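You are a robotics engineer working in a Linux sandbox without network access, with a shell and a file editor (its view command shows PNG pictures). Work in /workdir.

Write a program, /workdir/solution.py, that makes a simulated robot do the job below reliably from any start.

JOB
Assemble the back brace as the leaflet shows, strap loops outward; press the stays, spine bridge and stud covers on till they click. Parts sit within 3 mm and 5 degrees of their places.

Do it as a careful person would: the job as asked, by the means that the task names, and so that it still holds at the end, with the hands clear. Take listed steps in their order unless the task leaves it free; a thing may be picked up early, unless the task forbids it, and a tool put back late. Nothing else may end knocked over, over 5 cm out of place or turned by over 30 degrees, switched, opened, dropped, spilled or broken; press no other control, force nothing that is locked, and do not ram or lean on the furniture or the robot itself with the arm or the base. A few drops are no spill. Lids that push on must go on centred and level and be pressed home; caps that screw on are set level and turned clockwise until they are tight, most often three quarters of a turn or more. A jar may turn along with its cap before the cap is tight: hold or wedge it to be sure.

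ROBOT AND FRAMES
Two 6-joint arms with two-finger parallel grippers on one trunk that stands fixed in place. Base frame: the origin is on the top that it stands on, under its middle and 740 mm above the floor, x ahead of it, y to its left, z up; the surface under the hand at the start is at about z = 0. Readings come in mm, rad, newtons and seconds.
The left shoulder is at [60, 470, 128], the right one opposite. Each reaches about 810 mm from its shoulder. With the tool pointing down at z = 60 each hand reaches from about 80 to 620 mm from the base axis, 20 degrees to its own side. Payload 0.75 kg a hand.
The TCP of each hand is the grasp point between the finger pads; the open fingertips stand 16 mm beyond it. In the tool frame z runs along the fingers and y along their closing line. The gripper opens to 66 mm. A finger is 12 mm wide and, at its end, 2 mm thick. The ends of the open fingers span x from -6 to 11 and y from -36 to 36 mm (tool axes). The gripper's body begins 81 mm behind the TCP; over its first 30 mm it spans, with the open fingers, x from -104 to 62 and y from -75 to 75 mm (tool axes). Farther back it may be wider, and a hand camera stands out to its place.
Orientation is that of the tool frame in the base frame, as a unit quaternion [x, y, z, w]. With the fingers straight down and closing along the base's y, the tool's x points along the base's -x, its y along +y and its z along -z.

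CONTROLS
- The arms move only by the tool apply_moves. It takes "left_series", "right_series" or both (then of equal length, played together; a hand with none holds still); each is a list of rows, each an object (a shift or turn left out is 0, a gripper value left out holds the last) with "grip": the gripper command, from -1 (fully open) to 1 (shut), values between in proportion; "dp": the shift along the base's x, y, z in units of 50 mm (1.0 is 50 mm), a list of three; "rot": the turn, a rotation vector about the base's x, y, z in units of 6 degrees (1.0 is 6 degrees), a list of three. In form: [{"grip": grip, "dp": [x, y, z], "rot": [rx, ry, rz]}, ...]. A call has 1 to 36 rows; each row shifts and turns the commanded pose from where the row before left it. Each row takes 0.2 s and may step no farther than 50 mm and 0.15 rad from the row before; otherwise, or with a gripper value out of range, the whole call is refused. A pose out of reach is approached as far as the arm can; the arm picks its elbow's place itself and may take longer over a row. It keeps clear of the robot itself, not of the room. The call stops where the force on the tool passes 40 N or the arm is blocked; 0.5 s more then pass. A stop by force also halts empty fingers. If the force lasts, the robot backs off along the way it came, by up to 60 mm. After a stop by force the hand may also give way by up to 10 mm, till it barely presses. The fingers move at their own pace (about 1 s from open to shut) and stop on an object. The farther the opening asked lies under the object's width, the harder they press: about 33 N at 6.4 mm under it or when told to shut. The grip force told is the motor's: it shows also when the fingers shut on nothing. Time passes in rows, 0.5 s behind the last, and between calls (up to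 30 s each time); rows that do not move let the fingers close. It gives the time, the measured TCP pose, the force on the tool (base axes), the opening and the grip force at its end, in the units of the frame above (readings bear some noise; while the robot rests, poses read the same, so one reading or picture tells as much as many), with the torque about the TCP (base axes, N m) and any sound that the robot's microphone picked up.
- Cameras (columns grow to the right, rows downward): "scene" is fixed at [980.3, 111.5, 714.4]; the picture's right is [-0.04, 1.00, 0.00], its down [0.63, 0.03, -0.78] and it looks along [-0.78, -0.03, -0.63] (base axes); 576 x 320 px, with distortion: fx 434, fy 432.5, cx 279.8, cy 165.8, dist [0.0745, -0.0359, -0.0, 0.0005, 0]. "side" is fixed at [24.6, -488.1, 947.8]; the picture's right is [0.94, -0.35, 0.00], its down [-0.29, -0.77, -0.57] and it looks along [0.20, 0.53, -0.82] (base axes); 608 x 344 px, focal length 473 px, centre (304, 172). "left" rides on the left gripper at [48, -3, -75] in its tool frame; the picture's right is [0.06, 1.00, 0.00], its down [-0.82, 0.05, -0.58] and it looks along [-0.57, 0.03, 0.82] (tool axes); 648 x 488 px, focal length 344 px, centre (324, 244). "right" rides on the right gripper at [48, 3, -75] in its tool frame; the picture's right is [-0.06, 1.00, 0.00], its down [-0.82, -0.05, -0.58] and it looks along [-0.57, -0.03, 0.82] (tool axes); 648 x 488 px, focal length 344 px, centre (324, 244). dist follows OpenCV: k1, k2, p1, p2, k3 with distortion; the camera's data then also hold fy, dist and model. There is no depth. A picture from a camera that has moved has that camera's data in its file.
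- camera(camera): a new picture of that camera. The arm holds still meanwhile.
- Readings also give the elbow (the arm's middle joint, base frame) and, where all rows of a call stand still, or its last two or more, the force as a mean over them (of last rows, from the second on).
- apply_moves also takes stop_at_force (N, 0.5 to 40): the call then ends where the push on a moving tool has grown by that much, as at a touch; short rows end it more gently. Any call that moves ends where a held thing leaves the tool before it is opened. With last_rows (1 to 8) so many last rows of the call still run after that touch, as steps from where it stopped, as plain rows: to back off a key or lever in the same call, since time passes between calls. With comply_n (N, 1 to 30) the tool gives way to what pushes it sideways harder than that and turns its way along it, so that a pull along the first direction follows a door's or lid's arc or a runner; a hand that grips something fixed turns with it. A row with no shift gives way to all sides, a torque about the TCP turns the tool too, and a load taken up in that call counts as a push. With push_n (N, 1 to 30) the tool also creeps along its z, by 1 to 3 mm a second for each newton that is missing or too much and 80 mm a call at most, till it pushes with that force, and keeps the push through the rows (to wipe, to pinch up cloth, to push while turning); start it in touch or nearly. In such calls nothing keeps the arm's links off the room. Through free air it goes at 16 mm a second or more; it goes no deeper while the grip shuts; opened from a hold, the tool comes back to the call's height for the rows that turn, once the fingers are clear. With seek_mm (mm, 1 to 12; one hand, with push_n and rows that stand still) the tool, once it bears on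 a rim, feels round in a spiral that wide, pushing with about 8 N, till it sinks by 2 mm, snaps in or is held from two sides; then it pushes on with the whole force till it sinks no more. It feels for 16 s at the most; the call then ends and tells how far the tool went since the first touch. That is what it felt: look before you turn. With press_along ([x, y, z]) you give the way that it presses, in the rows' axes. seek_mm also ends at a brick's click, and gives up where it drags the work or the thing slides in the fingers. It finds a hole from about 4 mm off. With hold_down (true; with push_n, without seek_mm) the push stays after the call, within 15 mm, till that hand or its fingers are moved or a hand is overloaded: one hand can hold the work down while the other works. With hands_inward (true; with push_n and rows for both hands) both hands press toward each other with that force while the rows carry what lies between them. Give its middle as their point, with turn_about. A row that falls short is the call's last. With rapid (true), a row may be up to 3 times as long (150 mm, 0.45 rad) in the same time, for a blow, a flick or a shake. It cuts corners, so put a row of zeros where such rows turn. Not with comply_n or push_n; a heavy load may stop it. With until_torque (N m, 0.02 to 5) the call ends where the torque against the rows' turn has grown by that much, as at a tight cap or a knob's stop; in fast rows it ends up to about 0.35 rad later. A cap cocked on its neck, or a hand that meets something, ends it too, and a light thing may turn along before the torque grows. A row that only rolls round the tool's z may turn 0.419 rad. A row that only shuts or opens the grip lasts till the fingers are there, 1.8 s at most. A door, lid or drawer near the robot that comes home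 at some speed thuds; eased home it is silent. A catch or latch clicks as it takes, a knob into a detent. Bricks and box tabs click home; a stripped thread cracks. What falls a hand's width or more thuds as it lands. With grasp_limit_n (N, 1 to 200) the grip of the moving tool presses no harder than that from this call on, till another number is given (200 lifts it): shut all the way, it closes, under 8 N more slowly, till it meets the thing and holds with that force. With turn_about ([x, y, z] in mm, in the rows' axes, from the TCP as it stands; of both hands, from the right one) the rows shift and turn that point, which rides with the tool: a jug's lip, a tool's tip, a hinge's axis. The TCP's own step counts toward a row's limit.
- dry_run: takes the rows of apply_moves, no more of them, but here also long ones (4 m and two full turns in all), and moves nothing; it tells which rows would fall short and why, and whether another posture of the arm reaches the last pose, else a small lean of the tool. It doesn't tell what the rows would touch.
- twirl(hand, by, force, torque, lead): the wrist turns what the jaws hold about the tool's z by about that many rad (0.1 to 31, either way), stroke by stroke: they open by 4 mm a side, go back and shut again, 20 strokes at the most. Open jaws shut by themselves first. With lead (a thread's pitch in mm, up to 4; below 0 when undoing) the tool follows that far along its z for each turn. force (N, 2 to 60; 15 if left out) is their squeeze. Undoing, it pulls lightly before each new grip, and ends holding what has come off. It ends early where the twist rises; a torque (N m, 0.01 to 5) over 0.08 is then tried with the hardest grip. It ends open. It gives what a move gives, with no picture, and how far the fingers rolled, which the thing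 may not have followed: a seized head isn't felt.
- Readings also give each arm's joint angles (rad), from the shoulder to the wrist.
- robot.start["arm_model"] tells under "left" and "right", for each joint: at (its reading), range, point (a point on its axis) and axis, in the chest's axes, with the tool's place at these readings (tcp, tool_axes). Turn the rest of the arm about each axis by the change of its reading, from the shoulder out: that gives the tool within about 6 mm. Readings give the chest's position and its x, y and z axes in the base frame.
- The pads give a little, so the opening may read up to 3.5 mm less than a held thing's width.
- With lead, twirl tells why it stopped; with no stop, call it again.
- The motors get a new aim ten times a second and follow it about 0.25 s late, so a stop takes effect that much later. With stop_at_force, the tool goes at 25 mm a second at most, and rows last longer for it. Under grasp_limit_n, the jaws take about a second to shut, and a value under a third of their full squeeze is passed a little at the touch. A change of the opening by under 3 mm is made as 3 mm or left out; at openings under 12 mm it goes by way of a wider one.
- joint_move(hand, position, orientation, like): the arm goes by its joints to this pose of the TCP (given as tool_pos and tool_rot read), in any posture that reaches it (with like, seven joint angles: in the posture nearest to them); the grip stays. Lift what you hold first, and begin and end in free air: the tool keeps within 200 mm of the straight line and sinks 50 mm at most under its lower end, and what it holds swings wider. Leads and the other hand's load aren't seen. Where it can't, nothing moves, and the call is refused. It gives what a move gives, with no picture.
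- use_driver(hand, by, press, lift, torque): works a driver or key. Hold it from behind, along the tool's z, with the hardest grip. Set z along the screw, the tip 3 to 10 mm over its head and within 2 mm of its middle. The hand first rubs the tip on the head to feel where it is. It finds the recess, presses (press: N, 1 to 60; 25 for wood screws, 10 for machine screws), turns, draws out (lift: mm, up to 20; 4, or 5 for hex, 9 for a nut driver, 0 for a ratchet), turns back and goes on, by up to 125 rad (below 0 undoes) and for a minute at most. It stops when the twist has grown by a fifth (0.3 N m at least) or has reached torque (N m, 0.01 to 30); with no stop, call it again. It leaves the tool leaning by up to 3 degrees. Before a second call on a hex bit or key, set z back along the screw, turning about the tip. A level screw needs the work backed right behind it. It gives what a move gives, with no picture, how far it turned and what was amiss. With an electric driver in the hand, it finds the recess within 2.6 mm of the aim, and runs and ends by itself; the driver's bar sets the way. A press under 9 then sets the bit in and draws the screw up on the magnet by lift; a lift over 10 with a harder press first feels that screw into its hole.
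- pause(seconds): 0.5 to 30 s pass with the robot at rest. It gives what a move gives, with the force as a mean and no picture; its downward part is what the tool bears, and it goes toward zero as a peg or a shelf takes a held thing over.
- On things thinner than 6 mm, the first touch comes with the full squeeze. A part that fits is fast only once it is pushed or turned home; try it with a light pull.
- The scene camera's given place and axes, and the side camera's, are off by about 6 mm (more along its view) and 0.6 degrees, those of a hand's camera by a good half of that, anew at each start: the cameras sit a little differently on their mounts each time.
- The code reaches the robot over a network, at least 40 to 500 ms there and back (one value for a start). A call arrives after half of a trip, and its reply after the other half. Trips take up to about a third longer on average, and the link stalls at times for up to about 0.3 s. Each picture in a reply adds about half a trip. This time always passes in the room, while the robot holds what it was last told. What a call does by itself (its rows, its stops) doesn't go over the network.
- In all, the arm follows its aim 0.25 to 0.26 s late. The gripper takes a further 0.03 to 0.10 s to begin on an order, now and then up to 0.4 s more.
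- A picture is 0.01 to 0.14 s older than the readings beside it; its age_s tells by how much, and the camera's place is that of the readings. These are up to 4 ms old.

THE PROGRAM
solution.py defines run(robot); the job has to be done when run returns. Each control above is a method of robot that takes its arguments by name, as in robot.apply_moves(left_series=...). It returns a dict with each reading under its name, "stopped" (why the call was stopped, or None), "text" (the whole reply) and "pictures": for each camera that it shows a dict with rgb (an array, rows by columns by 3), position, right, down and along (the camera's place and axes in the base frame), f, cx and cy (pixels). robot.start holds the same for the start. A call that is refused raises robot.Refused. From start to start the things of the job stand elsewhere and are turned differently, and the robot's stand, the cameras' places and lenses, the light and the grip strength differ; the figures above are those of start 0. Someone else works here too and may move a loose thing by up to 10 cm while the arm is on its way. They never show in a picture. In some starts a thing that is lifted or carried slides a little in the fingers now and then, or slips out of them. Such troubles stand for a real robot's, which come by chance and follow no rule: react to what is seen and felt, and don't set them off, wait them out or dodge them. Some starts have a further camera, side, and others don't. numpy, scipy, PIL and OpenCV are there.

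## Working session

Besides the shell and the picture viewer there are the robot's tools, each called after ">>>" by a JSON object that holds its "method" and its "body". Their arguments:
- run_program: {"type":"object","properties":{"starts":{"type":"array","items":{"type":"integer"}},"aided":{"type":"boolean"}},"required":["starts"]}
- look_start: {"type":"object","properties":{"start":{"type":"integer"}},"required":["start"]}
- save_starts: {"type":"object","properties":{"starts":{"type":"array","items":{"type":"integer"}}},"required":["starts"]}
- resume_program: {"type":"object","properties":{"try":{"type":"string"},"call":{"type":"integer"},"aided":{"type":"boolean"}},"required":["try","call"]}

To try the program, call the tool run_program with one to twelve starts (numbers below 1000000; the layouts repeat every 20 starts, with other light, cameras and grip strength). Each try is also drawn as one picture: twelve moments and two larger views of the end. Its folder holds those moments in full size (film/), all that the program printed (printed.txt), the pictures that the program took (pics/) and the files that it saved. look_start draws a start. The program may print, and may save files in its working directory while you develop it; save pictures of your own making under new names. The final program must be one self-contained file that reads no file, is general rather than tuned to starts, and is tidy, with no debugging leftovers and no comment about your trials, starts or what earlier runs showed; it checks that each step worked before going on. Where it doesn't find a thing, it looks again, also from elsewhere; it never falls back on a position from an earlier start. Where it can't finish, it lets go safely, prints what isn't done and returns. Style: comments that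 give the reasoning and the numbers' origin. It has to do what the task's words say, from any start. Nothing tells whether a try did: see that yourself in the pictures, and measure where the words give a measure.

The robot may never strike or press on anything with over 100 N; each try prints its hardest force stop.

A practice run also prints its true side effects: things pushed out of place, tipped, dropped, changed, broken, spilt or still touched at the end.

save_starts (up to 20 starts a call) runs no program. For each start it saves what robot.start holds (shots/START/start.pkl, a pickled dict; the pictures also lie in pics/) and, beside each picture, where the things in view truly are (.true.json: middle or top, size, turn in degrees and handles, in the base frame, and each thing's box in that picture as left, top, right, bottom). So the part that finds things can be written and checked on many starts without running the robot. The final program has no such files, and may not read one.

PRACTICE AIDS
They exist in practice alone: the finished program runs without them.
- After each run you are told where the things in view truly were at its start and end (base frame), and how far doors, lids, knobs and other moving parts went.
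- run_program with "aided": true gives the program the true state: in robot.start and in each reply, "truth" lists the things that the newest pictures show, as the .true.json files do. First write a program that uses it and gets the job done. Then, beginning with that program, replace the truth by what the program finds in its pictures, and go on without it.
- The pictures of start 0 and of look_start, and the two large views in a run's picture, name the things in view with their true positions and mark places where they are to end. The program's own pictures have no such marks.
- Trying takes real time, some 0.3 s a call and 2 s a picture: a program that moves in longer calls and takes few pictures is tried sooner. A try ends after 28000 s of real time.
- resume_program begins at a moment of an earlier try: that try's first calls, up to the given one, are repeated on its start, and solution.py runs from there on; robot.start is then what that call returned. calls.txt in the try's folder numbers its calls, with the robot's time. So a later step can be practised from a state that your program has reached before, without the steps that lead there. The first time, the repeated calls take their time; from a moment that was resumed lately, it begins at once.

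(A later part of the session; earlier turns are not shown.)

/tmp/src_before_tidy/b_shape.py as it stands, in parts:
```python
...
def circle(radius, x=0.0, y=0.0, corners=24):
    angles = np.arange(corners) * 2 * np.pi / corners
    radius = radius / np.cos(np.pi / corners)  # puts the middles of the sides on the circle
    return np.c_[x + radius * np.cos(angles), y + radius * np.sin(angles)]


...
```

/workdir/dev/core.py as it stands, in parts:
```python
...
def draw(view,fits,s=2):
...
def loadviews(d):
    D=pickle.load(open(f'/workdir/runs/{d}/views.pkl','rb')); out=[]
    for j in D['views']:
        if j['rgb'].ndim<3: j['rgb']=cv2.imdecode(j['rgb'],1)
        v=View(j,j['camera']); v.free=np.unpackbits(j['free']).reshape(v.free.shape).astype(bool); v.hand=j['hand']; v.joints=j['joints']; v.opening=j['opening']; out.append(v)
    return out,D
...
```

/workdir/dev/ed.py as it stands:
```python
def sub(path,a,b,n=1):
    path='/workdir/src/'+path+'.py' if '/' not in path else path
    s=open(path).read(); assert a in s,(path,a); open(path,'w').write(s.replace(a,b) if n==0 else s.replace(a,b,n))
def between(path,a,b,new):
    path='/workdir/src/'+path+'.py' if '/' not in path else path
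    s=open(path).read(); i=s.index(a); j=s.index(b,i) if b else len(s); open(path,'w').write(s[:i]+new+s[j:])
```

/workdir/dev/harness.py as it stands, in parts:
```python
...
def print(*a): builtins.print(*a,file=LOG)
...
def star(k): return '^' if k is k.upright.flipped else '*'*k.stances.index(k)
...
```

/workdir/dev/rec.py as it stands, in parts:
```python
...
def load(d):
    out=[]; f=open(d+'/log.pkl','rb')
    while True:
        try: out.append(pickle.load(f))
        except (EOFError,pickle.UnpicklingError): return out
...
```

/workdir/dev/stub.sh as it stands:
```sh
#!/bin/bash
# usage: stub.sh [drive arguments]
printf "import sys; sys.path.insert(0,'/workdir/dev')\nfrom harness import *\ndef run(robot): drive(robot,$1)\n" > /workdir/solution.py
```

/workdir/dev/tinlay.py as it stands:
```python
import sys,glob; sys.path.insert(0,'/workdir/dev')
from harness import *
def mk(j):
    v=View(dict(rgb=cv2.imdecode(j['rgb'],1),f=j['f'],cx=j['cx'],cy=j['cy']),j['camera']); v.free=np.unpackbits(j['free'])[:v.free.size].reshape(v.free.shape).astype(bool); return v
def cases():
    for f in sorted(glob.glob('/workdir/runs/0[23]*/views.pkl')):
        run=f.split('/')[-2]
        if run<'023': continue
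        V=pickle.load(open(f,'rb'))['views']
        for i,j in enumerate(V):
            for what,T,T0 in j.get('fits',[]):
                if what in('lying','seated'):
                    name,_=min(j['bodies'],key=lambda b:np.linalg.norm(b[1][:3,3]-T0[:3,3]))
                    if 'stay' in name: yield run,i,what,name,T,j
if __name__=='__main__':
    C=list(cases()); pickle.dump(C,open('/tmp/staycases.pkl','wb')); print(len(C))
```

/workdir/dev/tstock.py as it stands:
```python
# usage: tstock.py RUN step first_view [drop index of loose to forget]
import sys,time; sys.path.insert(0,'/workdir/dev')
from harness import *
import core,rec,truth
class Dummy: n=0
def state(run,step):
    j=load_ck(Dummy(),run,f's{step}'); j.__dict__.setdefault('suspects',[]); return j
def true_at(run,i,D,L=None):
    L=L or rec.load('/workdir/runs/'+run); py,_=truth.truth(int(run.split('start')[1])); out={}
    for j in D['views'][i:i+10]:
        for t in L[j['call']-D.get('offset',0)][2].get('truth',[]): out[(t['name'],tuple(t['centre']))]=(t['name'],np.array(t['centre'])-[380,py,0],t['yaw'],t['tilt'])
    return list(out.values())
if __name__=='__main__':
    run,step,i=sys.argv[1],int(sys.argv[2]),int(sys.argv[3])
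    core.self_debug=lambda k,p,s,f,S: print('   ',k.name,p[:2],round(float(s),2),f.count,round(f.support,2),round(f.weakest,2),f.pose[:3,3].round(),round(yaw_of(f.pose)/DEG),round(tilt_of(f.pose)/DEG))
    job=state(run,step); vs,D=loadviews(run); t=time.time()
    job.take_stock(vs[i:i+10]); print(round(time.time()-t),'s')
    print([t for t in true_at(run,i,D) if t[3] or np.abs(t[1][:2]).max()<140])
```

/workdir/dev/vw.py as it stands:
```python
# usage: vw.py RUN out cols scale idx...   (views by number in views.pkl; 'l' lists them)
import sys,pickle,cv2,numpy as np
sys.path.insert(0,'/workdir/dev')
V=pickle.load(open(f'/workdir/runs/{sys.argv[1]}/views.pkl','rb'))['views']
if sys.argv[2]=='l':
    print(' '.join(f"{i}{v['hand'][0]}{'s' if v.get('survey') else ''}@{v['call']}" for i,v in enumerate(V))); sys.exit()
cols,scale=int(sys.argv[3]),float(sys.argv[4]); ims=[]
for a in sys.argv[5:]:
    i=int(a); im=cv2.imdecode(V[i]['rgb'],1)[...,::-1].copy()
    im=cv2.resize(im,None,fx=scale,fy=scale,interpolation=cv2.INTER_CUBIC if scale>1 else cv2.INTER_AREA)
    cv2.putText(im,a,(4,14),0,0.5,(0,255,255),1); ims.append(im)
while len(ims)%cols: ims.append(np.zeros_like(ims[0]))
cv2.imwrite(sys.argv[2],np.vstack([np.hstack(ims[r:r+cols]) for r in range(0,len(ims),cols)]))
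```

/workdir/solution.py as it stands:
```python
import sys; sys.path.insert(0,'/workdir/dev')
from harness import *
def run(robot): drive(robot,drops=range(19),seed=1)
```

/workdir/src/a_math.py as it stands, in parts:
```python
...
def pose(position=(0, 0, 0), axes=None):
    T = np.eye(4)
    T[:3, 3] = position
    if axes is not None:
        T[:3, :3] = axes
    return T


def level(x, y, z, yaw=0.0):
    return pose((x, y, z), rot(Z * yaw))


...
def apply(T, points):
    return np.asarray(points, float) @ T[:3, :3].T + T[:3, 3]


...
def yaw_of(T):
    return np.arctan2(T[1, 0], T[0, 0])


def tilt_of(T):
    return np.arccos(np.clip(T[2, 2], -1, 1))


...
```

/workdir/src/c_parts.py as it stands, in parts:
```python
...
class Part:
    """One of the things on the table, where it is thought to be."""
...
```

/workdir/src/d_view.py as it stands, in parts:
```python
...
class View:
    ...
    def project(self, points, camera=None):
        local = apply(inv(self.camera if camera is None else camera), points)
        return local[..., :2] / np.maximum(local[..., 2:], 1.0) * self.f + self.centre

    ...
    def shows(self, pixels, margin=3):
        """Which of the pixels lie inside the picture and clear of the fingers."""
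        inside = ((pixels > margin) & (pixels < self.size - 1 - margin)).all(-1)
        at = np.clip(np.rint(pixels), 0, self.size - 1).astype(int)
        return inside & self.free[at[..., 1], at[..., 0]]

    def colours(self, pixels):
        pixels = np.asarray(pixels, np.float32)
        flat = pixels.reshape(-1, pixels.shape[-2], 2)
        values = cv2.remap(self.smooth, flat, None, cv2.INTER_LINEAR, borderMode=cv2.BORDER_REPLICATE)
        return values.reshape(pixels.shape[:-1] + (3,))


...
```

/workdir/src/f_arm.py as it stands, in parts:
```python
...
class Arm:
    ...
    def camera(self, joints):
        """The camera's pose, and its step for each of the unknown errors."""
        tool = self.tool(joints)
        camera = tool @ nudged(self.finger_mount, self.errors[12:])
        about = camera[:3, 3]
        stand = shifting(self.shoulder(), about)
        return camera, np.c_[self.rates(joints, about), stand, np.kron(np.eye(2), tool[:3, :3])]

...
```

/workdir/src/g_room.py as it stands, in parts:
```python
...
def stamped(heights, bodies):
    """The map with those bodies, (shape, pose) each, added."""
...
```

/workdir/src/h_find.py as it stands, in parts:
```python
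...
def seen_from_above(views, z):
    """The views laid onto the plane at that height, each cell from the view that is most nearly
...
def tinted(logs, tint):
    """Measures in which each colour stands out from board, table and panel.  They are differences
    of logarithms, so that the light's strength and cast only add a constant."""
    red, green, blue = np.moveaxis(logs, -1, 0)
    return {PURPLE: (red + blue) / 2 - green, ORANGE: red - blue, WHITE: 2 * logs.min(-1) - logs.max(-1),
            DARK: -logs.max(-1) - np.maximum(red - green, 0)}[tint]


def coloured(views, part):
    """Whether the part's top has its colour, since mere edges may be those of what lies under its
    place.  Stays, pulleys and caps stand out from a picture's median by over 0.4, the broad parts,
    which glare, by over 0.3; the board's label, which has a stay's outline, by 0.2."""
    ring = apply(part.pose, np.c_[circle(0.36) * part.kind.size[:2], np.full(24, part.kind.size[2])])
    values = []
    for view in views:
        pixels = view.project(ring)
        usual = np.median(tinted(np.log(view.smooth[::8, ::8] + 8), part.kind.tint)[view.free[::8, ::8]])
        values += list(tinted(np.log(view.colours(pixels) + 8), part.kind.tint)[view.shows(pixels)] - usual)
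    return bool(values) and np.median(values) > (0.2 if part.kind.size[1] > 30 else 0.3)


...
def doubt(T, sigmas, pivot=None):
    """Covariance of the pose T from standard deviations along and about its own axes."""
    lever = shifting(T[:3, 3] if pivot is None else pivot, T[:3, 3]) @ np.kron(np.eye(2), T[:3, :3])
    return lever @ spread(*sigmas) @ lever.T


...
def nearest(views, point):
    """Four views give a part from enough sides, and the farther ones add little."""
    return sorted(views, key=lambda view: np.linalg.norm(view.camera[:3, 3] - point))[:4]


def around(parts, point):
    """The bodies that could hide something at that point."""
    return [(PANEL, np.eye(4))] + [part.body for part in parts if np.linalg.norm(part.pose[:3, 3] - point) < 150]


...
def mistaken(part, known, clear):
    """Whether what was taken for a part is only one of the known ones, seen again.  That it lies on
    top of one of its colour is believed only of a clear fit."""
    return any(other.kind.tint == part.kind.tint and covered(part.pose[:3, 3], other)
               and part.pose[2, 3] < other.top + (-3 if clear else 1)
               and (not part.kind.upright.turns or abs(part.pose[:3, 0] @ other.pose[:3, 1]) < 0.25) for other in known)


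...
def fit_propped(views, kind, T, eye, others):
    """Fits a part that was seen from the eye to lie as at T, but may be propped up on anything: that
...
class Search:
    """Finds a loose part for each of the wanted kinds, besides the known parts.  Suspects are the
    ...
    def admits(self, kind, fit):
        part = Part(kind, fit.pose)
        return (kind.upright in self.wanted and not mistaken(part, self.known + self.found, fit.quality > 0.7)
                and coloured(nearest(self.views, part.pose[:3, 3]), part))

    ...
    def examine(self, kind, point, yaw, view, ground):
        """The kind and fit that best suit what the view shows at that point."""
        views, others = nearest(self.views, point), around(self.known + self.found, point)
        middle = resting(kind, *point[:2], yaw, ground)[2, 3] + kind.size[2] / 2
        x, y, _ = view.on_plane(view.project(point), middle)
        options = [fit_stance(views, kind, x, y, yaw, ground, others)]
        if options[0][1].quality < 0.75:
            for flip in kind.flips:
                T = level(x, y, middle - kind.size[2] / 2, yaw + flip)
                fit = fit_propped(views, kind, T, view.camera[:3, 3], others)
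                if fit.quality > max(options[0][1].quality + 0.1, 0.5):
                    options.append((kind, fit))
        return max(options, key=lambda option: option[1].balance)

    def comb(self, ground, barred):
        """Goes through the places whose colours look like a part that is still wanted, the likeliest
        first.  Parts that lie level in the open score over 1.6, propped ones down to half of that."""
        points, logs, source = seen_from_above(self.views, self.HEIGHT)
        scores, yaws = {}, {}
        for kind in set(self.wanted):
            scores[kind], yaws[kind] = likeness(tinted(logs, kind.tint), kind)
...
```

```bash
cd /workdir; python dev/tstock.py 038_start56 0 25 2>&1 | grep -v "^ *stock" | awk 'NR<=14' | cut -c1-200; echo; python dev/tstock.py 038_start43 1 83 2>&1 | grep "long stay" | head -14 | cut -c1-200; python dev/vw.py 038_start56 /tmp/v.png 3 0.7 25 26 27 28 29 30; python dev/vw.py 038_start43 /tmp/v2.png 3 0.7 83 84 85 86 87 88
```

```text
    long stay [ 26. 276.] 1.67 176 0.99 1.0 [ 24. 277.  18.] 0 3
    long stay [ -2. 102.] 1.21 395 0.39 0.13 [ -5. 109.  13.] 0 0
    long stay [-184.  296.] 1.13 288 0.83 0.23 [-184.  295.    9.] 90 0
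    long stay [ 94. 236.] 1.09 203 0.86 0.23 [ 84. 237.  31.] -1 64
    long stay [  -2. -102.] 1.07 384 0.3 0.06 [  -5. -108.   13.] 0 0
    long stay [114. 276.] 1.06 194 0.34 0.12 [102. 279.  25.] -3 0
    long stay [ 94. 320.] 1.01 114 0.62 0.01 [ 87. 323.  21.] 1 4
    long stay [124. -26.] 1.01 95 0.94 0.89 [123. -25.   5.] 90 56
    long stay [124. 124.] 0.94 94 1.0 1.0 [132. 121.   6.] 88 52
    long stay [-86. -26.] 0.91 419 0.4 0.03 [-89. -33.  16.] 90 20
    long stay [-86.  26.] 0.88 404 0.39 0.01 [-88.  22.  16.] 90 22
    long stay [ 60. 276.] 0.85 231 0.53 0.15 [ 55. 279.  24.] 0 1
    long stay [128. 240.] 0.84 86 0.73 0.03 [123. 241.  19.] -4 41
    long stay [-184.  330.] 0.84 274 0.81 0.47 [-184.  330.    9.] 90 0

    long stay [ 102. -180.] 1.22 224 0.44 0.02 [ 111. -179.    9.] 90 0
    long stay [-298.  120.] 1.18 249 1.0 1.0 [-305.  117.   -0.] 90 0
    long stay [ 94. 232.] 1.13 252 0.56 0.02 [ 87. 232.  17.] 0 10
    long stay [ 0. 16.] 1.12 213 0.9 0.34 [-2. 16. 14.] 1 4
    long stay [-206. -488.] 1.07 232 0.6 0.11 [-209. -487.    0.] 90 0
    long stay [   0. -104.] 1.07 401 0.37 0.13 [   0. -111.   15.] 1 1
    long stay [-44. 232.] 1.06 304 0.34 0.04 [-43. 233.  24.] 0 9
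    long stay [  34. -106.] 1.0 367 0.32 0.11 [  31. -111.   14.] 2 1
    long stay [ -2. 102.] 0.97 370 0.45 0.04 [ -3. 104.  18.] 0 86
    long stay [ -18. -264.] 0.94 358 0.46 0.11 [ -22. -261.    9.] 90 0
    long stay [ 94. 320.] 0.93 174 0.33 0.09 [ 86. 323.  23.] 0 0
    long stay [-184.  302.] 0.91 142 0.89 0.34 [-184.  307.    9.] 90 0
    long stay [ -34. -104.] 0.9 474 0.3 0.08 [ -35. -112.   16.] 1 1
    long stay [128. 232.] 0.88 195 0.28 0.05 [125. 232.  15.] -2 5
```

View /tmp/v.png

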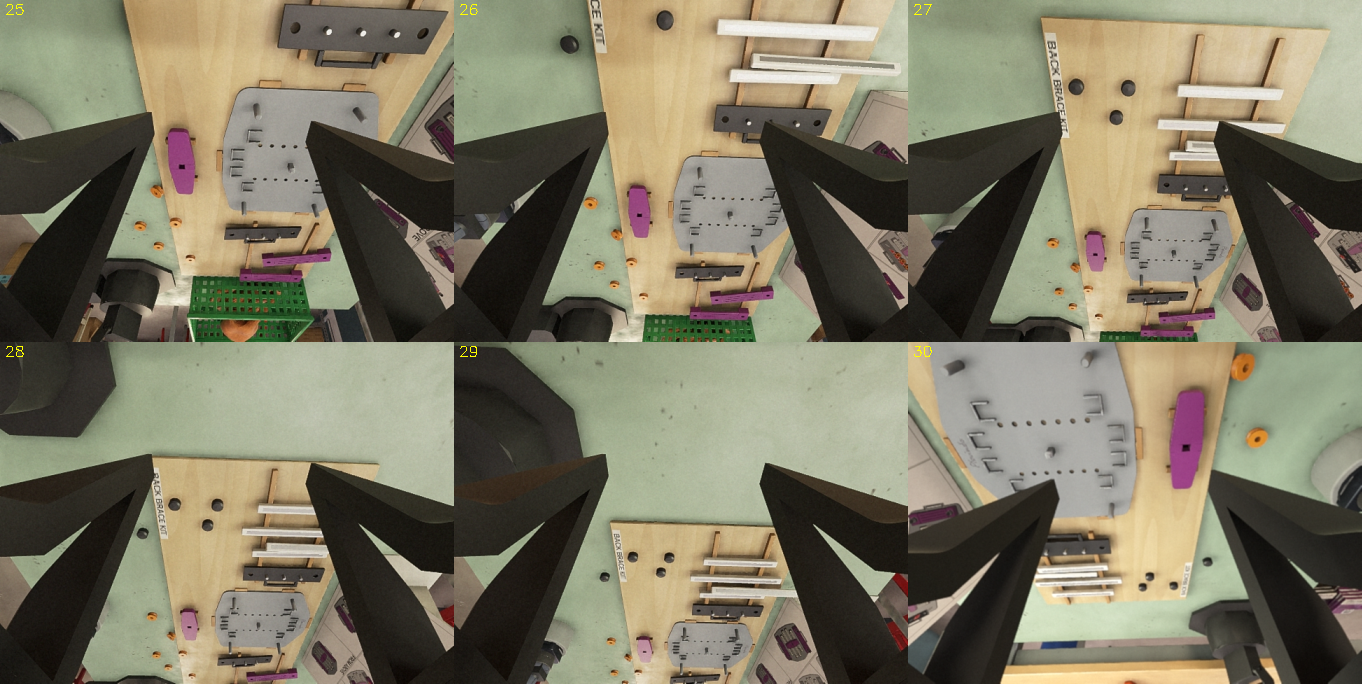

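View /tmp/v2.png

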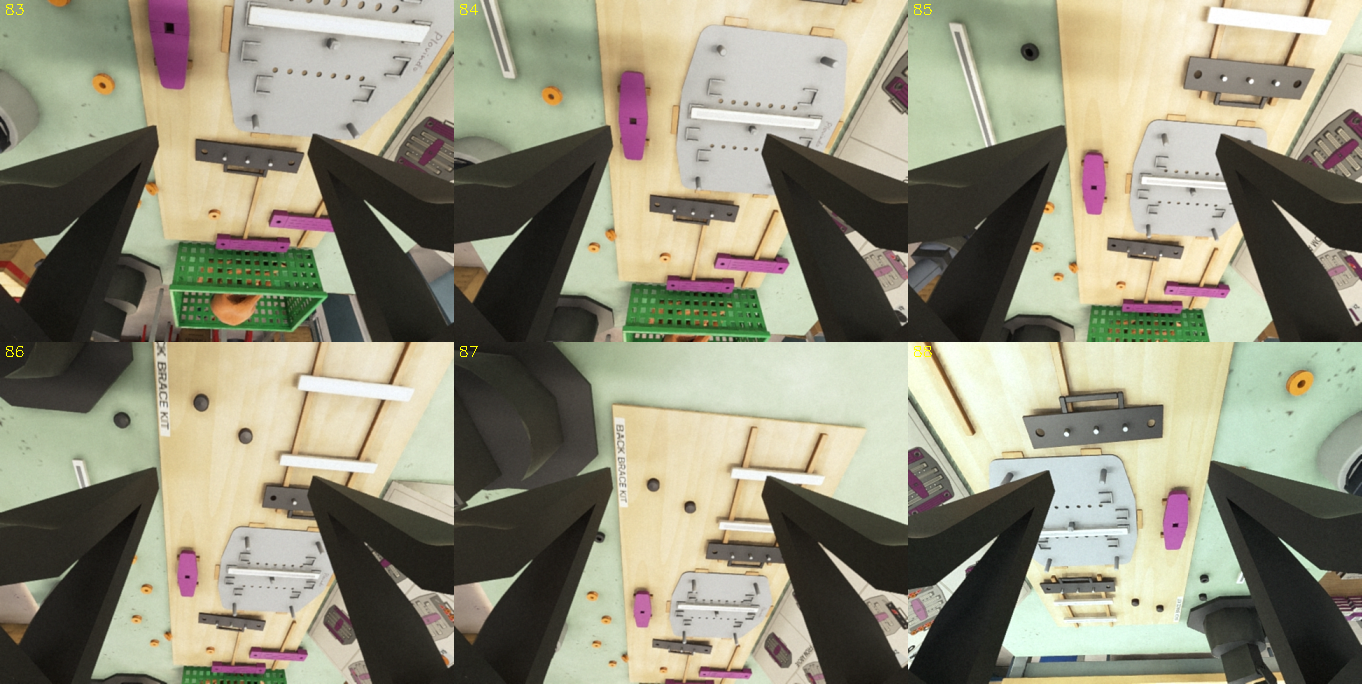

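```bash
cd /workdir; cat > /tmp/t1.py <<'EOF'
import sys; sys.path.insert(0,'/workdir/dev')
from tstock import *
vs,D=loadviews('038_start43'); views=vs[83:93]
part=Part(LONG_STAY,level(-305,117,0,np.pi/2))
ring = apply(part.pose, np.c_[circle(0.36) * part.kind.size[:2], np.full(24, part.kind.size[2])])
for view in nearest(views,part.pose[:3,3]):
    pixels = view.project(ring)
    usual = np.median(tinted(np.log(view.smooth[::8, ::8] + 8), part.kind.tint)[view.free[::8, ::8]])
    v=(tinted(np.log(view.colours(pixels) + 8), part.kind.tint)[view.shows(pixels)] - usual)
    print(round(usual,2),v.round(2))
print(coloured(nearest(views,part.pose[:3,3]),part))
EOF
python /tmp/t1.py; grep -n "stock\|Step\|^[0-9]" runs/038_start43/log.txt | cut -c1-220 | head -50
```

```text
4.74 []
4.9 [ 0.29  0.28  0.23  0.   -0.25 -0.22 -0.25 -0.06  0.18  0.27  0.4 ]
4.96 [-0.23 -0.25 -0.13  0.24  0.44  0.45  0.44  0.43  0.45  0.38  0.22  0.05  0.06  0.05  0.26  0.41  0.46  0.48  0.51  0.51  0.48  0.36  0.11 -0.19]
4.95 [0.03 0.03 0.17 0.34 0.1 ]
False
1:   stock 19 of 19 [('pley', -271, -180, 0, 0), ('pley', -238, -284, 0, 0), ('pley', -238, -70, 0, 0), ('pley', -260, 15, 0, 0), ('sdge', -155, 0, 16, 0), ('sver', -142, 290, 9, 0), ('sver**', -229, 179, 0, 0), ('sver',
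2:0 long stay [ 24. 366.  17.] ('left', (22, 2.5, 0, 0), 3.3, True)
6:Step 1: the left arm was stopped: injected.
7:   stock 19 of 19 [('pley', -271, -181, 0, 0), ('pley', -239, -284, 0, 0), ('pley', -238, -69, 0, 0), ('pley', -260, 15, 0, 0), ('sdge', -155, 0, 16, 0), ('sver', -142, 289, 9, 0), ('sver**', -229, 180, 0, 0), ('sver',
8:0 long stay [ 24. 278.  17.] ('left', (22, 2.5, 0, 0), 3.7, True)
18:1 long stay [ 47. 133.   9.] ('left', (48, 2.5, 0, 10), 4.3, True)
22:Step 2: the left arm was stopped: injected.
23:   stock 18 of 18 [('ltay', 23, 35, 18, 10)]
24:1 long stay [23. 35. 18.] ('left', (72, 4.8, 0, 26), 14.3, True)
26:Step 2: the long stay lies otherwise than it seemed to.
27:   stock 18 of 18 [('ltay*', 21, 33, 12, 0)]
28:1 long stay* [21. 33. 12.] ('left', (-72, 8.5, 0, 0), 6.5, True)
30:Step 2: the long stay lies otherwise than it seemed to.
31:   stock 17 of 18 [('ltay*', 27, 33, 12, 0)]
32:   stock 18 of 18 [('ltay*', 27, 33, 12, 0)]
33:1 long stay* [27. 33. 12.] ('left', (72, 8.5, 0, 18), 7.0, True)
40:1 long stay [-306.  108.    0.] ('left', (-22, 2.5, 0, 0), 3.9, True)
42:Step 2: the long stay is no longer where it was.
43:   stock 17 of 18 []
44:   stock 17 of 18 []
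45:   stock 16 of 18 []
46:Step 2: no long stay is to be seen.
47:   stock 16 of 18 []
48:   stock 18 of 18 [('ltay', -305, 117, 0, 0)]
49:1 long stay [-305.  117.   -0.] ('left', (22, 2.5, 0, 10), 4.6, True)
59:2 short stay [ 25. 321.  16.] ('left', (0, 2.5, 0, 0), 3.1, True)
63:Step 3: the left arm was stopped: injected.
64:   stock 17 of 17 [('stay', 25, 234, 17, 0), ('stay', 40, 263, 17, 0)]
65:2 short stay [ 40. 263.  17.] ('left', (-15, 2.5, 0, 10), 3.6, True)
74:Step 3: the left arm was stopped: stopped in row 4 (left hand): the force on the tool passed its limit at 41 N (the readings are from after the stop); the commanded pose is now the measured one.
75:   stock 17 of 17 [('stay', 25, 234, 17, 0), ('stay', 1, 48, 12, 0)]
78:Step 3: the left arm was stopped: stopped in row 6 (left hand): the force on the tool passed its limit at 42 N (the readings are from after the stop); the commanded pose is now the measured one.
79:   stock 17 of 17 [('stay', 25, 234, 16, 0), ('stay', 1, 48, 13, 0)]
82:Step 3: the left arm was stopped: stopped in row 3 (left hand): the force on the tool passed its limit at 50 N (the readings are from after the stop); the commanded pose is now the measured one.
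83:   stock 16 of 17 [('stay', 25, 234, 17, 0), ('stay', 1, 50, 12, 0)]
84:   stock 16 of 17 [('stay', 25, 233, 17, 0), ('stay', 1, 50, 12, 0)]
85:   stock 16 of 17 [('stay', 25, 233, 17, 0), ('stay', 2, 50, 12, 0)]
88:Step 3: the left arm was stopped: stopped in row 5 (left hand): the force on the tool passed its limit at 43 N (the readings are from after the stop); the commanded pose is now the measured one.
89:   stock 17 of 17 [('stay', 25, 234, 16, 0), ('stay', 1, 49, 12, 0)]
92:Step 3: the left arm was stopped: stopped in row 3 (left hand): the force on the tool passed its limit at 42 N (the readings are from after the stop); the commanded pose is now the measured one.
93:   stock 17 of 17 [('stay', 25, 234, 17, 0), ('stay', -1, 49, 12, 0)]
94:2 short stay [-1. 49. 12.] ('left', (0, 2.5, 0, 0), 3.7, True)
103:Step 3: the left arm was stopped: stopped in row 3 (left hand): the force on the tool passed its limit at 44 N (the readings are from after the stop); the commanded pose is now the measured one.
104:   stock 17 of 17 [('stay', 25, 233, 17, 0), ('stay', -3, 49, 13, 0)]
107:Step 3: the left arm was stopped: stopped in row 3 (left hand): the force on the tool passed its limit at 45 N (the readings are from after the stop); the commanded pose is now the measured one.
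108:   stock 17 of 17 [('stay', 25, 234, 17, 0), ('stay', -1, 50, 13, 0)]
111:Step 3: the left arm was stopped: stopped in row 5 (left hand): the force on the tool passed its limit at 47 N (the readings are from after the stop); the commanded pose is now the measured one.
112:   stock 16 of 17 [('stay', 25, 234, 16, 0), ('stay', -2, 50, 13, 0)]
113:   stock 17 of 17 [('stay', 25, 233, 16, 0), ('stay', -2, 50, 13, 0)]
116:Step 3: the left arm was stopped: stopped in row 3 (left hand): the force on the tool passed its limit at 42 N (the readings are from after the stop); the commanded pose is now the measured one.
```

```bash
cd /workdir; cat > /tmp/t2.py <<'EOF'
import sys,glob; sys.path.insert(0,'/workdir/dev')
from harness import *
from tinlay import mk
def vals(views,T,size,mode):
    if mode=='e': xy=circle(0.36)*size[:2]
    else: xy=np.array([(x,y) for x in np.linspace(-.4,.4,12) for y in(-.35,.35)])*size[:2]
    ring = apply(T, np.c_[xy, np.full(24, size[2])]); out=[]
    for view in nearest(views,T[:3,3]):
        pixels = view.project(ring)
        usual = np.median(tinted(np.log(view.smooth[::8, ::8] + 8), WHITE)[view.free[::8, ::8]])
        out+=list(tinted(np.log(view.colours(pixels) + 8), WHITE)[view.shows(pixels)] - usual)
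    return np.array(out or [np.nan])
R=[]
for f in sorted(glob.glob('/workdir/runs/0[23]*/views.pkl')):
    run=f.split('/')[-2]
    if run<'029': continue
    V=pickle.load(open(f,'rb'))['views']; idx=[i for i,j in enumerate(V) if j.get('survey')]
    groups=[idx[k:k+10] for k in range(0,len(idx)-9,10)]
    for g in groups[:4]:
        views=[mk(V[i]) for i in g]
        nxt=V[min(g[-1]+1,len(V)-1)]['bodies']
        for name,T in nxt:
            if 'stay' in name and abs(T[1,3])>110 or 'stay' in name and T[0,3]<-120:
                size=np.array((LONG_STAY if 'long' in name else SHORT_STAY).size)
                e,b=vals(views,T,size,'e'),vals(views,T,size,'b')
                R.append(('stay',run,g[0],T[:3,3].round(),np.median(e),np.percentile(e,70),np.median(b)))
        for y in (300,):
            T=level(-184,y,9,np.pi/2); size=np.array([168,14,0.5])
            e,b=vals(views,T,size,'e'),vals(views,T,size,'b')
            R.append(('label',run,g[0],T[:3,3].round(),np.median(e),np.percentile(e,70),np.median(b)))
            size=np.array([168,14,8])
            e,b=vals(views,T,size,'e'),vals(views,T,size,'b')
            R.append(('label8',run,g[0],T[:3,3].round(),np.median(e),np.percentile(e,70),np.median(b)))
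for k in ('stay','label','label8'):
    A=np.array([r[4:] for r in R if r[0]==k]); print(k,len(A)); print(np.nanpercentile(A,[0,2,10,50,90,98,100],axis=0).round(2).T)
for r in sorted([r for r in R if r[0]=='stay'],key=lambda r:r[4])[:8]: print(r[:4],np.round(r[4:],2))
EOF
python /tmp/t2.py
```

```text
stay 188
[[-0.39  0.38  0.48  0.62  0.75  0.8   0.92]
 [-0.13  0.44  0.53  0.68  0.82  0.89  0.95]
 [-0.39  0.28  0.5   0.6   0.72  0.76  0.89]]
label 80
[[-0.24 -0.2  -0.08  0.03  0.09  0.1   0.13]
 [-0.01  0.01  0.06  0.16  0.21  0.26  0.31]
 [-0.25 -0.24 -0.15 -0.06  0.01  0.05  0.07]]
label8 80
[[-0.26 -0.17 -0.01  0.1   0.18  0.2   0.2 ]
 [ 0.03  0.07  0.14  0.23  0.28  0.31  0.32]
 [-0.23 -0.2  -0.1   0.13  0.24  0.26  0.26]]
('stay', '030_start8', 27, array([ -57., -402.,   -1.])) [-0.39 -0.13 -0.39]
('stay', '030_start8', 37, array([ -80., -398.,    1.])) [-0.19 -0.09 -0.27]
('stay', '038_start56', 39, array([124., 238.,  17.])) [0.34 0.47 0.36]
('stay', '038_start56', 49, array([124., 238.,  18.])) [0.37 0.44 0.37]
('stay', '038_start52', 51, array([-286.,  183.,    0.])) [0.38 0.48 0.48]
('stay', '031_start16', 46, array([ 59., 290.,  15.])) [0.38 0.48 0.51]
('stay', '031_start16', 35, array([ 57., 290.,  15.])) [0.39 0.49 0.48]
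('stay', '034_start17', 7, array([ 24., 234.,  17.])) [0.42 0.48 0.45]
```

```bash
cd /workdir; cat > /tmp/t3.py <<'EOF'
import sys; sys.path.insert(0,'/workdir/dev')
from tstock import *
job=state('038_start56',0); vs,D=loadviews('038_start56'); views=vs[25:35]
S=Search(views,[LONG_STAY],[p for p in job.loose if p.pose[1,3]<350],[])
ground=stamped(job.ground,[])
point=np.array([94,236,15.]); 
pts,logs,source=seen_from_above(views,15.)
c=np.unravel_index(np.linalg.norm(pts-point,axis=-1).argmin(),source.shape)
kind,fit=S.examine(LONG_STAY,point,0,views[source[c]],ground)
def show(n,f): print(n,f.count,round(f.support,2),round(f.weakest,2),round(f.balance),f.pose[:3,3].round(),round(yaw_of(f.pose)/DEG),round(tilt_of(f.pose)/DEG))
show(star(kind),fit)
V,O=nearest(views,point),around(S.known,point)
for s in range(-48,49,12):
    T=fit.pose@pose(X*s)
    f=Fit(V,kind.shape,T,doubt(T,(6,2,2,5,3,2)),O); show(s,f)
    f=fit_propped(V,kind,T,views[source[c]].camera[:3,3],O); show('   p',f)
f=Fit(V,kind.shape,fit.pose,doubt(fit.pose,(20,2,2,5,3,2)),O); show('big',f)
cv2.imwrite('/tmp/f.png',np.hstack([draw(v,[fit],1) for v in V[:2]]))
EOF
python /tmp/t3.py
```

```text
* 120 0.76 0.25 60 [ 93. 242.  13.] -2 7
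-48 196 0.65 0.13 51 [ 41. 244.  19.] -2 8
   p 275 0.82 0.29 140 [ 41. 249.  31.] -1 13
-36 182 0.84 0.66 114 [ 56. 243.  18.] -1 4
   p 263 0.85 0.62 149 [ 52. 248.  30.] -1 11
-24 172 0.87 0.71 119 [ 67. 243.  18.] -1 4
   p 173 0.87 0.71 121 [ 67. 242.  18.] -1 6
-12 172 0.87 0.71 121 [ 67. 243.  18.] -1 4
   p 149 0.86 0.63 100 [ 80. 242.  18.] -1 5
0 124 0.85 0.19 83 [ 92. 242.  16.] -2 4
   p 135 0.88 0.75 96 [ 87. 242.  17.] -1 5
12 105 0.9 0.58 79 [102. 242.  15.] -2 4
   p 168 0.78 0.36 98 [ 97. 245.  27.] -1 2
24 91 0.81 0.16 56 [119. 241.  12.] -2 6
   p 89 0.87 0.2 63 [120. 241.  14.] -2 5
36 83 0.77 0.22 42 [131. 240.  10.] -2 7
   p 87 0.8 0.11 51 [127. 241.  13.] -2 5
48 81 0.67 0.03 27 [139. 240.   8.] -3 7
   p 83 0.76 0.16 40 [136. 241.  14.] -2 4
big 134 0.87 0.55 94 [ 86. 242.  16.] -1 4
```

```bash
cd /workdir/dev && PYTHONPATH=. python - <<'EOF'
from ed import *
sub('h_find','''                    options.append((kind, fit))
        return max(options, key=lambda option: option[1].balance)
''','''                    options.append((kind, fit))
        kind, fit = max(options, key=lambda option: option[1].balance)
        fits = [fit]
        # Where a long part lies along another of its colour, only the edges tell where it ends.
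        if kind.upright.turns and fit.support > 0.6 and fit.quality < 0.75:
            for T in (fit.pose @ pose(X * shift) for shift in (-36, -18, 18, 36)):
                fits.append(Fit(views, kind.shape, T, doubt(T, (6, 2, 2, 5, 3, 2)), others))
        return kind, max(fits, key=lambda fit: fit.balance * fit.quality)
''')
between('h_find','def coloured(','    ring = apply','''def coloured(views, part, clear):
    """Whether the part's top has its colour, since mere edges may be those of what lies under its
    place.  Stays, pulleys and caps stand out from a picture's median by over 0.4, the broad parts,
    which glare, by over 0.3, and a stay in the arm's shadow by less still.  The board's label has
    0.2 at most, and roughly a stay's outline, but never gives a clear fit."""
''')
sub('h_find','(0.2 if part.kind.size[1] > 30 else 0.3)','(0.2 if clear or part.kind.size[1] > 30 else 0.3)')
sub('h_find','''        part = Part(kind, fit.pose)
        return (kind.upright in self.wanted and not mistaken(part, self.known + self.found, fit.quality > 0.7)
                and coloured(nearest(self.views, part.pose[:3, 3]), part))''','''        part = Part(kind, fit.pose)
        return (kind.upright in self.wanted and not mistaken(part, self.known + self.found, fit.quality > 0.7)
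                and coloured(nearest(self.views, part.pose[:3, 3]), part, fit.quality > 0.9 and fit.balance > 150))''')
EOF
cd /workdir;  python dev/tstock.py 038_start56 0 25 2>&1 | tail -3 | cut -c1-1400; python dev/tstock.py 038_start43 1 83 2>&1 | tail -3 | cut -c1-400; cat dev/tfind.py | head -30
```

```text
   stock 19 of 19 [('pley', -256, -182, 0, 0), ('pley', -242, 3, 0, 0), ('pley', -232, -257, 0, 0), ('pley', -164, -293, 9, 0), ('sver', -162, 318, 9, 0), ('sver', -98, 319, 9, 0), ('sver', -113, 280, 9, 0), ('sdge', -155, 0, 16, 0), ('sver', -223, 252, 0, 0), ('pley', -183, -154, 9, 0), ('pley', -203, -73, 4, 27), ('stay', 26, 231, 17, 0), ('stay', 24, 322, 17, 0), ('ltay', 24, 277, 17, 0), ('pver', 70, -269, 8, 0), ('pver', 25, -345, 16, 1), ('pier', -17, -172, 15, 5), ('pier', 25, 175, 16, 0), ('ltay', 64, 237, 33, 67)]
30 s
[('pulley carrier', array([ -17., -180.,   23.]), -93.0, 5), ('lace pulley', array([-205.,  -73.,    8.]), 12.0, 27), ('long stay', array([ 67., 245.,  24.]), -91.0, 46)]
   stock 18 of 18 [('ltay', -305, 117, 0, 0)]
13 s
[('pulley carrier', array([ -60., -157.,   22.]), -90.0, 5), ('lace pulley', array([-202., -238.,    9.]), 104.0, 34), ('long stay', array([ 0., 16., 17.]), -90.0, 0)]
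import sys,time; sys.path.insert(0,'/workdir/dev')
from tscore import *
def colour(views,part):
    ring = apply(part.pose, np.c_[circle(0.36) * part.kind.size[:2], np.full(24, part.kind.size[2])]); values=[]
    for view in views:
        pixels = view.project(ring)
        usual = np.median(tinted(np.log(view.smooth[::8, ::8] + 8), part.kind.tint)[view.free[::8, ::8]])
        values += list(tinted(np.log(view.colours(pixels) + 8), part.kind.tint)[view.shows(pixels)] - usual)
    return np.median(values) if values else 0
R=[]
core.self_debug=lambda k,p,s,f,S: R.append((k,p,s,f,colour(nearest(S.views,p),Part(k,f.pose))))
extra=int(sys.argv[1]); out=[]
for d,n,idx in surveys()[int(sys.argv[2])::int(sys.argv[3])]:
    vs,D=loadviews(d); bodies=D['views'][idx[-1]+1]['bodies']; vs=[vs[i] for i in idx]; t=time.time(); R.clear()
    if d=='030_start8': bodies=[p for p in bodies if p[1][0,3]<120 and p[1][1,3]<360 or 'stay' not in p[0]]+[('long stay',level(25,365,17)),('short stay',level(25,321,17))]
    tall=tall_things(D['stands'][0],[(60,470,0),(60,-470,0)],find_basket(vs))
    ground=stamped(np.zeros(MAP_CELLS,np.float32),[(JIG,np.eye(4)),(PANEL,np.eye(4))])
    S=Search(vs,[k for k,_ in STEPS]+[LONG_STAY,SHORT_STAY,CARRIER,CAP,PULLEY,COVER]*extra,[],[]); S.comb(ground,tall)
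    ok=lambda k,T: any(nm==k.name and np.linalg.norm(P[:2,3]-T[:2,3])<4 for nm,P in bodies)
    print(d,len(S.found),len(R),round(time.time()-t),'s true',sum(ok(p.kind,p.pose) for p in S.found),'false',[(p.kind.name,*p.pose[:3,3].round().astype(int).tolist(),round(tilt_of(p.pose)/DEG)) for p in S.found if not ok(p.kind,p.pose)],flush=True)
    out+=[(d,k.name,k.stances.index(k),ok(k,f.pose),s,f.support,f.weakest,c,f.count,*f.pose[:3,3],tilt_of(f.pose)/DEG) for k,p,s,f,c in R]
pickle.dump(out,open(f'/tmp/find{sys.argv[2]}.pkl','wb'))
```

```bash
cd /workdir; dev/stub.sh "drops=range(19),seed=1,until=4"; cat solution.py
```

```text
import sys; sys.path.insert(0,'/workdir/dev')
from harness import *
def run(robot): drive(robot,drops=range(19),seed=1,until=4)
```

>>> {"method": "run_program", "body": {"starts": [53,56,43,52], "aided": true}}

```text
start 53: the program ran to its end; ended at 1247 s after 633 calls; force stops 0; side effects: none; picture: runs/039_start53/film.png
truly, at the start (base frame, mm): pulley carrier middle [385.0, -141.0, 21.0], turned 82.0 degrees; lace pulley middle [189.0, -204.0, 13.0], turned -45.0 degrees; lace pulley middle [168.0, 101.0, 4.0], turned 163.0 degrees; lace pulley middle [144.0, -241.0, 4.0], turned 125.0 degrees; pulley cover middle [405.0, -215.0, 24.0], turned -90.0 degrees; pulley carrier middle [405.0, 222.0, 24.0], turned -90.0 degrees; lace pulley middle [171.0, -108.0, 4.0], turned -150.0 degrees; lace pulley middle [231.0, -122.0, 13.0], turned -5.0 degrees; lace pulley middle [133.0, -60.0, 4.0], turned 41.0 degrees; pulley cover middle [323.0, -302.0, 16.0], turned -102.0 degrees; short stay middle [405.0, 376.0, 21.0], turned -90.0 degrees; long stay middle [405.0, 420.0, 21.0], turned -90.0 degrees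; long stay middle [405.0, 332.0, 21.0], turned -90.0 degrees; short stay middle [405.0, 288.0, 21.0], turned -90.0 degrees; stud cover middle [213.0, 327.0, 15.0], turned -19.0 degrees; stud cover middle [145.0, 209.0, 6.0], turned -40.0 degrees
truly, at the end (base frame, mm): pulley carrier middle [385.0, -141.0, 21.0], turned 82.0 degrees; lace pulley middle [189.0, -204.0, 13.0], turned -45.0 degrees; lace pulley middle [168.0, 101.0, 4.0], turned 163.0 degrees; lace pulley middle [144.0, -241.0, 4.0], turned 125.0 degrees; pulley cover middle [405.0, -215.0, 24.0], turned -90.0 degrees; pulley carrier middle [405.0, 222.0, 24.0], turned -90.0 degrees; lace pulley middle [171.0, -108.0, 4.0], turned -150.0 degrees; lace pulley middle [231.0, -122.0, 13.0], turned -5.0 degrees; lace pulley middle [133.0, -60.0, 4.0], turned 41.0 degrees; pulley cover middle [323.0, -302.0, 16.0], turned -102.0 degrees; short stay middle [380.0, 103.0, 17.0], turned -90.0 degrees; long stay middle [381.0, 71.0, 17.0], turned -90.0 degrees; long stay middle [381.0, 39.0, 17.0], turned 90.0 degrees; short stay middle [381.0, 7.0, 17.0], turned -90.0 degrees; stud cover middle [213.0, 327.0, 15.0], turned -19.0 degrees; stud cover middle [147.0, 209.0, 6.0], turned -41.0 degrees
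Step 4: the left arm was stopped: stopped in row 5 (left hand): the he
Step 4: the short stay shows its underside.
Not fitted: spine bridge (step 5), pulley carrier (step 6), pulley car
done 4 cpu 93 MB 345

start 56: the program ran to its end; ended at 1182 s after 673 calls; force stops 1, the hardest at 45 N; side effects: none; picture: runs/039_start56/film.png
truly, at the start (base frame, mm): pulley carrier middle [363.0, -225.0, 23.0], turned -93.0 degrees; lace pulley middle [198.0, -199.0, 13.0], turned 107.0 degrees; lace pulley middle [138.0, -42.0, 4.0], turned -117.0 degrees; lace pulley middle [175.0, -118.0, 8.0], turned 12.0 degrees; pulley cover middle [450.0, -314.0, 16.0], turned -77.0 degrees; pulley carrier middle [405.0, 122.0, 24.0], turned -90.0 degrees; lace pulley middle [216.0, -338.0, 13.0], turned -4.0 degrees; lace pulley middle [148.0, -302.0, 4.0], turned -69.0 degrees; lace pulley middle [124.0, -227.0, 4.0], turned 178.0 degrees; pulley cover middle [405.0, -390.0, 24.0], turned -90.0 degrees; short stay middle [405.0, 276.0, 21.0], turned -90.0 degrees; long stay middle [405.0, 320.0, 21.0], turned -90.0 degrees; long stay middle [405.0, 232.0, 21.0], turned -90.0 degrees; short stay middle [405.0, 188.0, 21.0], turned -90.0 degrees; stud cover middle [157.0, 206.0, 6.0], turned -172.0 degrees; stud cover middle [218.0, 273.0, 15.0], turned -117.0 degrees
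truly, at the end (base frame, mm): pulley carrier middle [363.0, -225.0, 23.0], turned -93.0 degrees; lace pulley middle [198.0, -199.0, 13.0], turned 107.0 degrees; lace pulley middle [138.0, -42.0, 4.0], turned -117.0 degrees; lace pulley middle [175.0, -118.0, 8.0], turned 11.0 degrees; pulley cover middle [450.0, -314.0, 16.0], turned -77.0 degrees; pulley carrier middle [405.0, 122.0, 24.0], turned -90.0 degrees; lace pulley middle [216.0, -338.0, 13.0], turned -4.0 degrees; lace pulley middle [148.0, -302.0, 4.0], turned -69.0 degrees; lace pulley middle [124.0, -227.0, 4.0], turned 178.0 degrees; pulley cover middle [405.0, -390.0, 24.0], turned -90.0 degrees; short stay middle [380.0, 3.0, 17.0], turned -90.0 degrees; long stay middle [380.0, -61.0, 17.0], turned -90.0 degrees; long stay middle [380.0, -29.0, 17.0], turned -90.0 degrees; short stay middle [380.0, -93.0, 17.0], turned 90.0 degrees; stud cover middle [157.0, 206.0, 6.0], turned -172.0 degrees; stud cover middle [218.0, 273.0, 15.0], turned -117.0 degrees
Step 1: the right arm was stopped: stopped in row 3 (right hand): the 
Step 2: the long stay lies otherwise than it seemed to.
Step 2: the long stay lies otherwise than it seemed to.
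Step 2: the long stay lies otherwise than it seemed to.
Step 4: the short stay is not between the fingers.
Not fitted: spine bridge (step 5), pulley carrier (step 6), pulley car
done 4 cpu 107 MB 324

start 43: the program ran to its end; ended at 2103 s after 876 calls; force stops 0; side effects: none; picture: runs/039_start43/film.png
truly, at the start (base frame, mm): pulley carrier middle [320.0, -52.0, 22.0], turned -90.0 degrees; lace pulley middle [283.0, -186.0, 13.0], turned -94.0 degrees; lace pulley middle [178.0, -133.0, 9.0], turned 104.0 degrees; lace pulley middle [109.0, -75.0, 4.0], turned 141.0 degrees; pulley cover middle [457.0, -185.0, 16.0], turned 88.0 degrees; pulley carrier middle [405.0, 272.0, 24.0], turned -90.0 degrees; lace pulley middle [141.0, -179.0, 4.0], turned 98.0 degrees; lace pulley middle [142.0, 35.0, 4.0], turned 139.0 degrees; lace pulley middle [120.0, 120.0, 4.0], turned 111.0 degrees; pulley cover middle [365.0, -268.0, 16.0], turned 90.0 degrees; short stay middle [405.0, 426.0, 21.0], turned -90.0 degrees; long stay middle [405.0, 470.0, 21.0], turned -90.0 degrees; long stay middle [405.0, 382.0, 21.0], turned -90.0 degrees; short stay middle [405.0, 338.0, 21.0], turned -90.0 degrees; stud cover middle [238.0, 394.0, 15.0], turned -35.0 degrees; stud cover middle [141.0, 363.0, 6.0], turned 160.0 degrees
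truly, at the end (base frame, mm): pulley carrier middle [320.0, -52.0, 22.0], turned -90.0 degrees; lace pulley middle [283.0, -186.0, 13.0], turned -94.0 degrees; lace pulley middle [178.0, -133.0, 9.0], turned 104.0 degrees; lace pulley middle [109.0, -75.0, 4.0], turned 141.0 degrees; pulley cover middle [457.0, -185.0, 16.0], turned 88.0 degrees; pulley carrier middle [405.0, 272.0, 24.0], turned -90.0 degrees; lace pulley middle [141.0, -179.0, 4.0], turned 98.0 degrees; lace pulley middle [142.0, 35.0, 4.0], turned 139.0 degrees; lace pulley middle [120.0, 120.0, 4.0], turned 111.0 degrees; pulley cover middle [365.0, -268.0, 16.0], turned 90.0 degrees; short stay middle [405.0, 426.0, 21.0], turned -90.0 degrees; long stay middle [402.0, 135.0, 20.0], turned -90.0 degrees; long stay middle [381.0, 121.0, 17.0], turned -90.0 degrees; short stay middle [405.0, 338.0, 21.0], turned -90.0 degrees; stud cover middle [238.0, 394.0, 15.0], turned -35.0 degrees; stud cover middle [141.0, 363.0, 6.0], turned 160.0 degrees
Step 2: the long stay lies otherwise than it seemed to.
Step 2: no long stay is to be seen.
Step 2: no long stay is to be seen.
Step 2: the fingers cannot get at the long stay.
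Step 2: the long stay is no longer where it was.
Step 2: no long stay is to be seen.
Step 2: the fingers cannot get at the long stay.
Step 2: the fingers cannot get at the long stay.
Step 2: the fingers cannot get at the long stay.
Step 2: no long stay is to be seen.
Step 2: no long stay is to be seen.
GIVING UP step 2 failed 12 times
Not fitted: long stay (step 2), short stay (step 3), short stay (step 
done 1 cpu 1451 MB 561

start 52: the program ran to its end; ended at 1374 s after 772 calls; force stops 0; side effects: none; picture: runs/039_start52/film.png
truly, at the start (base frame, mm): pulley carrier middle [405.0, -128.0, 24.0], turned -90.0 degrees; lace pulley middle [112.0, 67.0, 4.0], turned 101.0 degrees; lace pulley middle [149.0, -3.0, 4.0], turned 164.0 degrees; lace pulley middle [104.0, -94.0, 4.0], turned 97.0 degrees; pulley cover middle [426.0, -230.0, 16.0], turned 87.0 degrees; pulley carrier middle [405.0, 222.0, 24.0], turned -90.0 degrees; lace pulley middle [145.0, -185.0, 4.0], turned -57.0 degrees; lace pulley middle [234.0, -185.0, 13.0], turned 93.0 degrees; lace pulley middle [201.0, -239.0, 13.0], turned -30.0 degrees; pulley cover middle [405.0, -290.0, 24.0], turned -90.0 degrees; short stay middle [405.0, 376.0, 21.0], turned -90.0 degrees; long stay middle [405.0, 420.0, 21.0], turned -90.0 degrees; long stay middle [405.0, 332.0, 21.0], turned -90.0 degrees; short stay middle [405.0, 288.0, 21.0], turned -90.0 degrees; stud cover middle [289.0, 417.0, 15.0], turned -112.0 degrees; stud cover middle [150.0, 268.0, 6.0], turned 149.0 degrees
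truly, at the end (base frame, mm): pulley carrier middle [405.0, -128.0, 24.0], turned -90.0 degrees; lace pulley middle [112.0, 67.0, 4.0], turned 101.0 degrees; lace pulley middle [149.0, -3.0, 4.0], turned 164.0 degrees; lace pulley middle [104.0, -94.0, 4.0], turned 97.0 degrees; pulley cover middle [426.0, -230.0, 16.0], turned 87.0 degrees; pulley carrier middle [405.0, 222.0, 24.0], turned -90.0 degrees; lace pulley middle [145.0, -185.0, 4.0], turned -57.0 degrees; lace pulley middle [234.0, -185.0, 13.0], turned 93.0 degrees; lace pulley middle [201.0, -239.0, 13.0], turned -30.0 degrees; pulley cover middle [405.0, -290.0, 24.0], turned -90.0 degrees; short stay middle [379.0, 103.0, 17.0], turned -90.0 degrees; long stay middle [379.0, 39.0, 17.0], turned -90.0 degrees; long stay middle [379.0, 71.0, 17.0], turned -90.0 degrees; short stay middle [379.0, 7.0, 17.0], turned 90.0 degrees; stud cover middle [289.0, 417.0, 15.0], turned -112.0 degrees; stud cover middle [150.0, 268.0, 6.0], turned 149.0 degrees
Step 3: the fingers cannot get at the short stay.
Step 3: the short stay is no longer where it was.
Step 3: the short stay is not between the fingers.
Step 3: the short stay is not between the fingers.
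Step 3: the short stay lies otherwise than it seemed to.
Step 4: the short stay lies otherwise than it seemed to.
Step 4: the short stay lies otherwise than it seemed to.
Step 4: the short stay is no longer where it was.
Not fitted: spine bridge (step 5), pulley carrier (step 6), pulley car
done 4 cpu 333 MB 442
```

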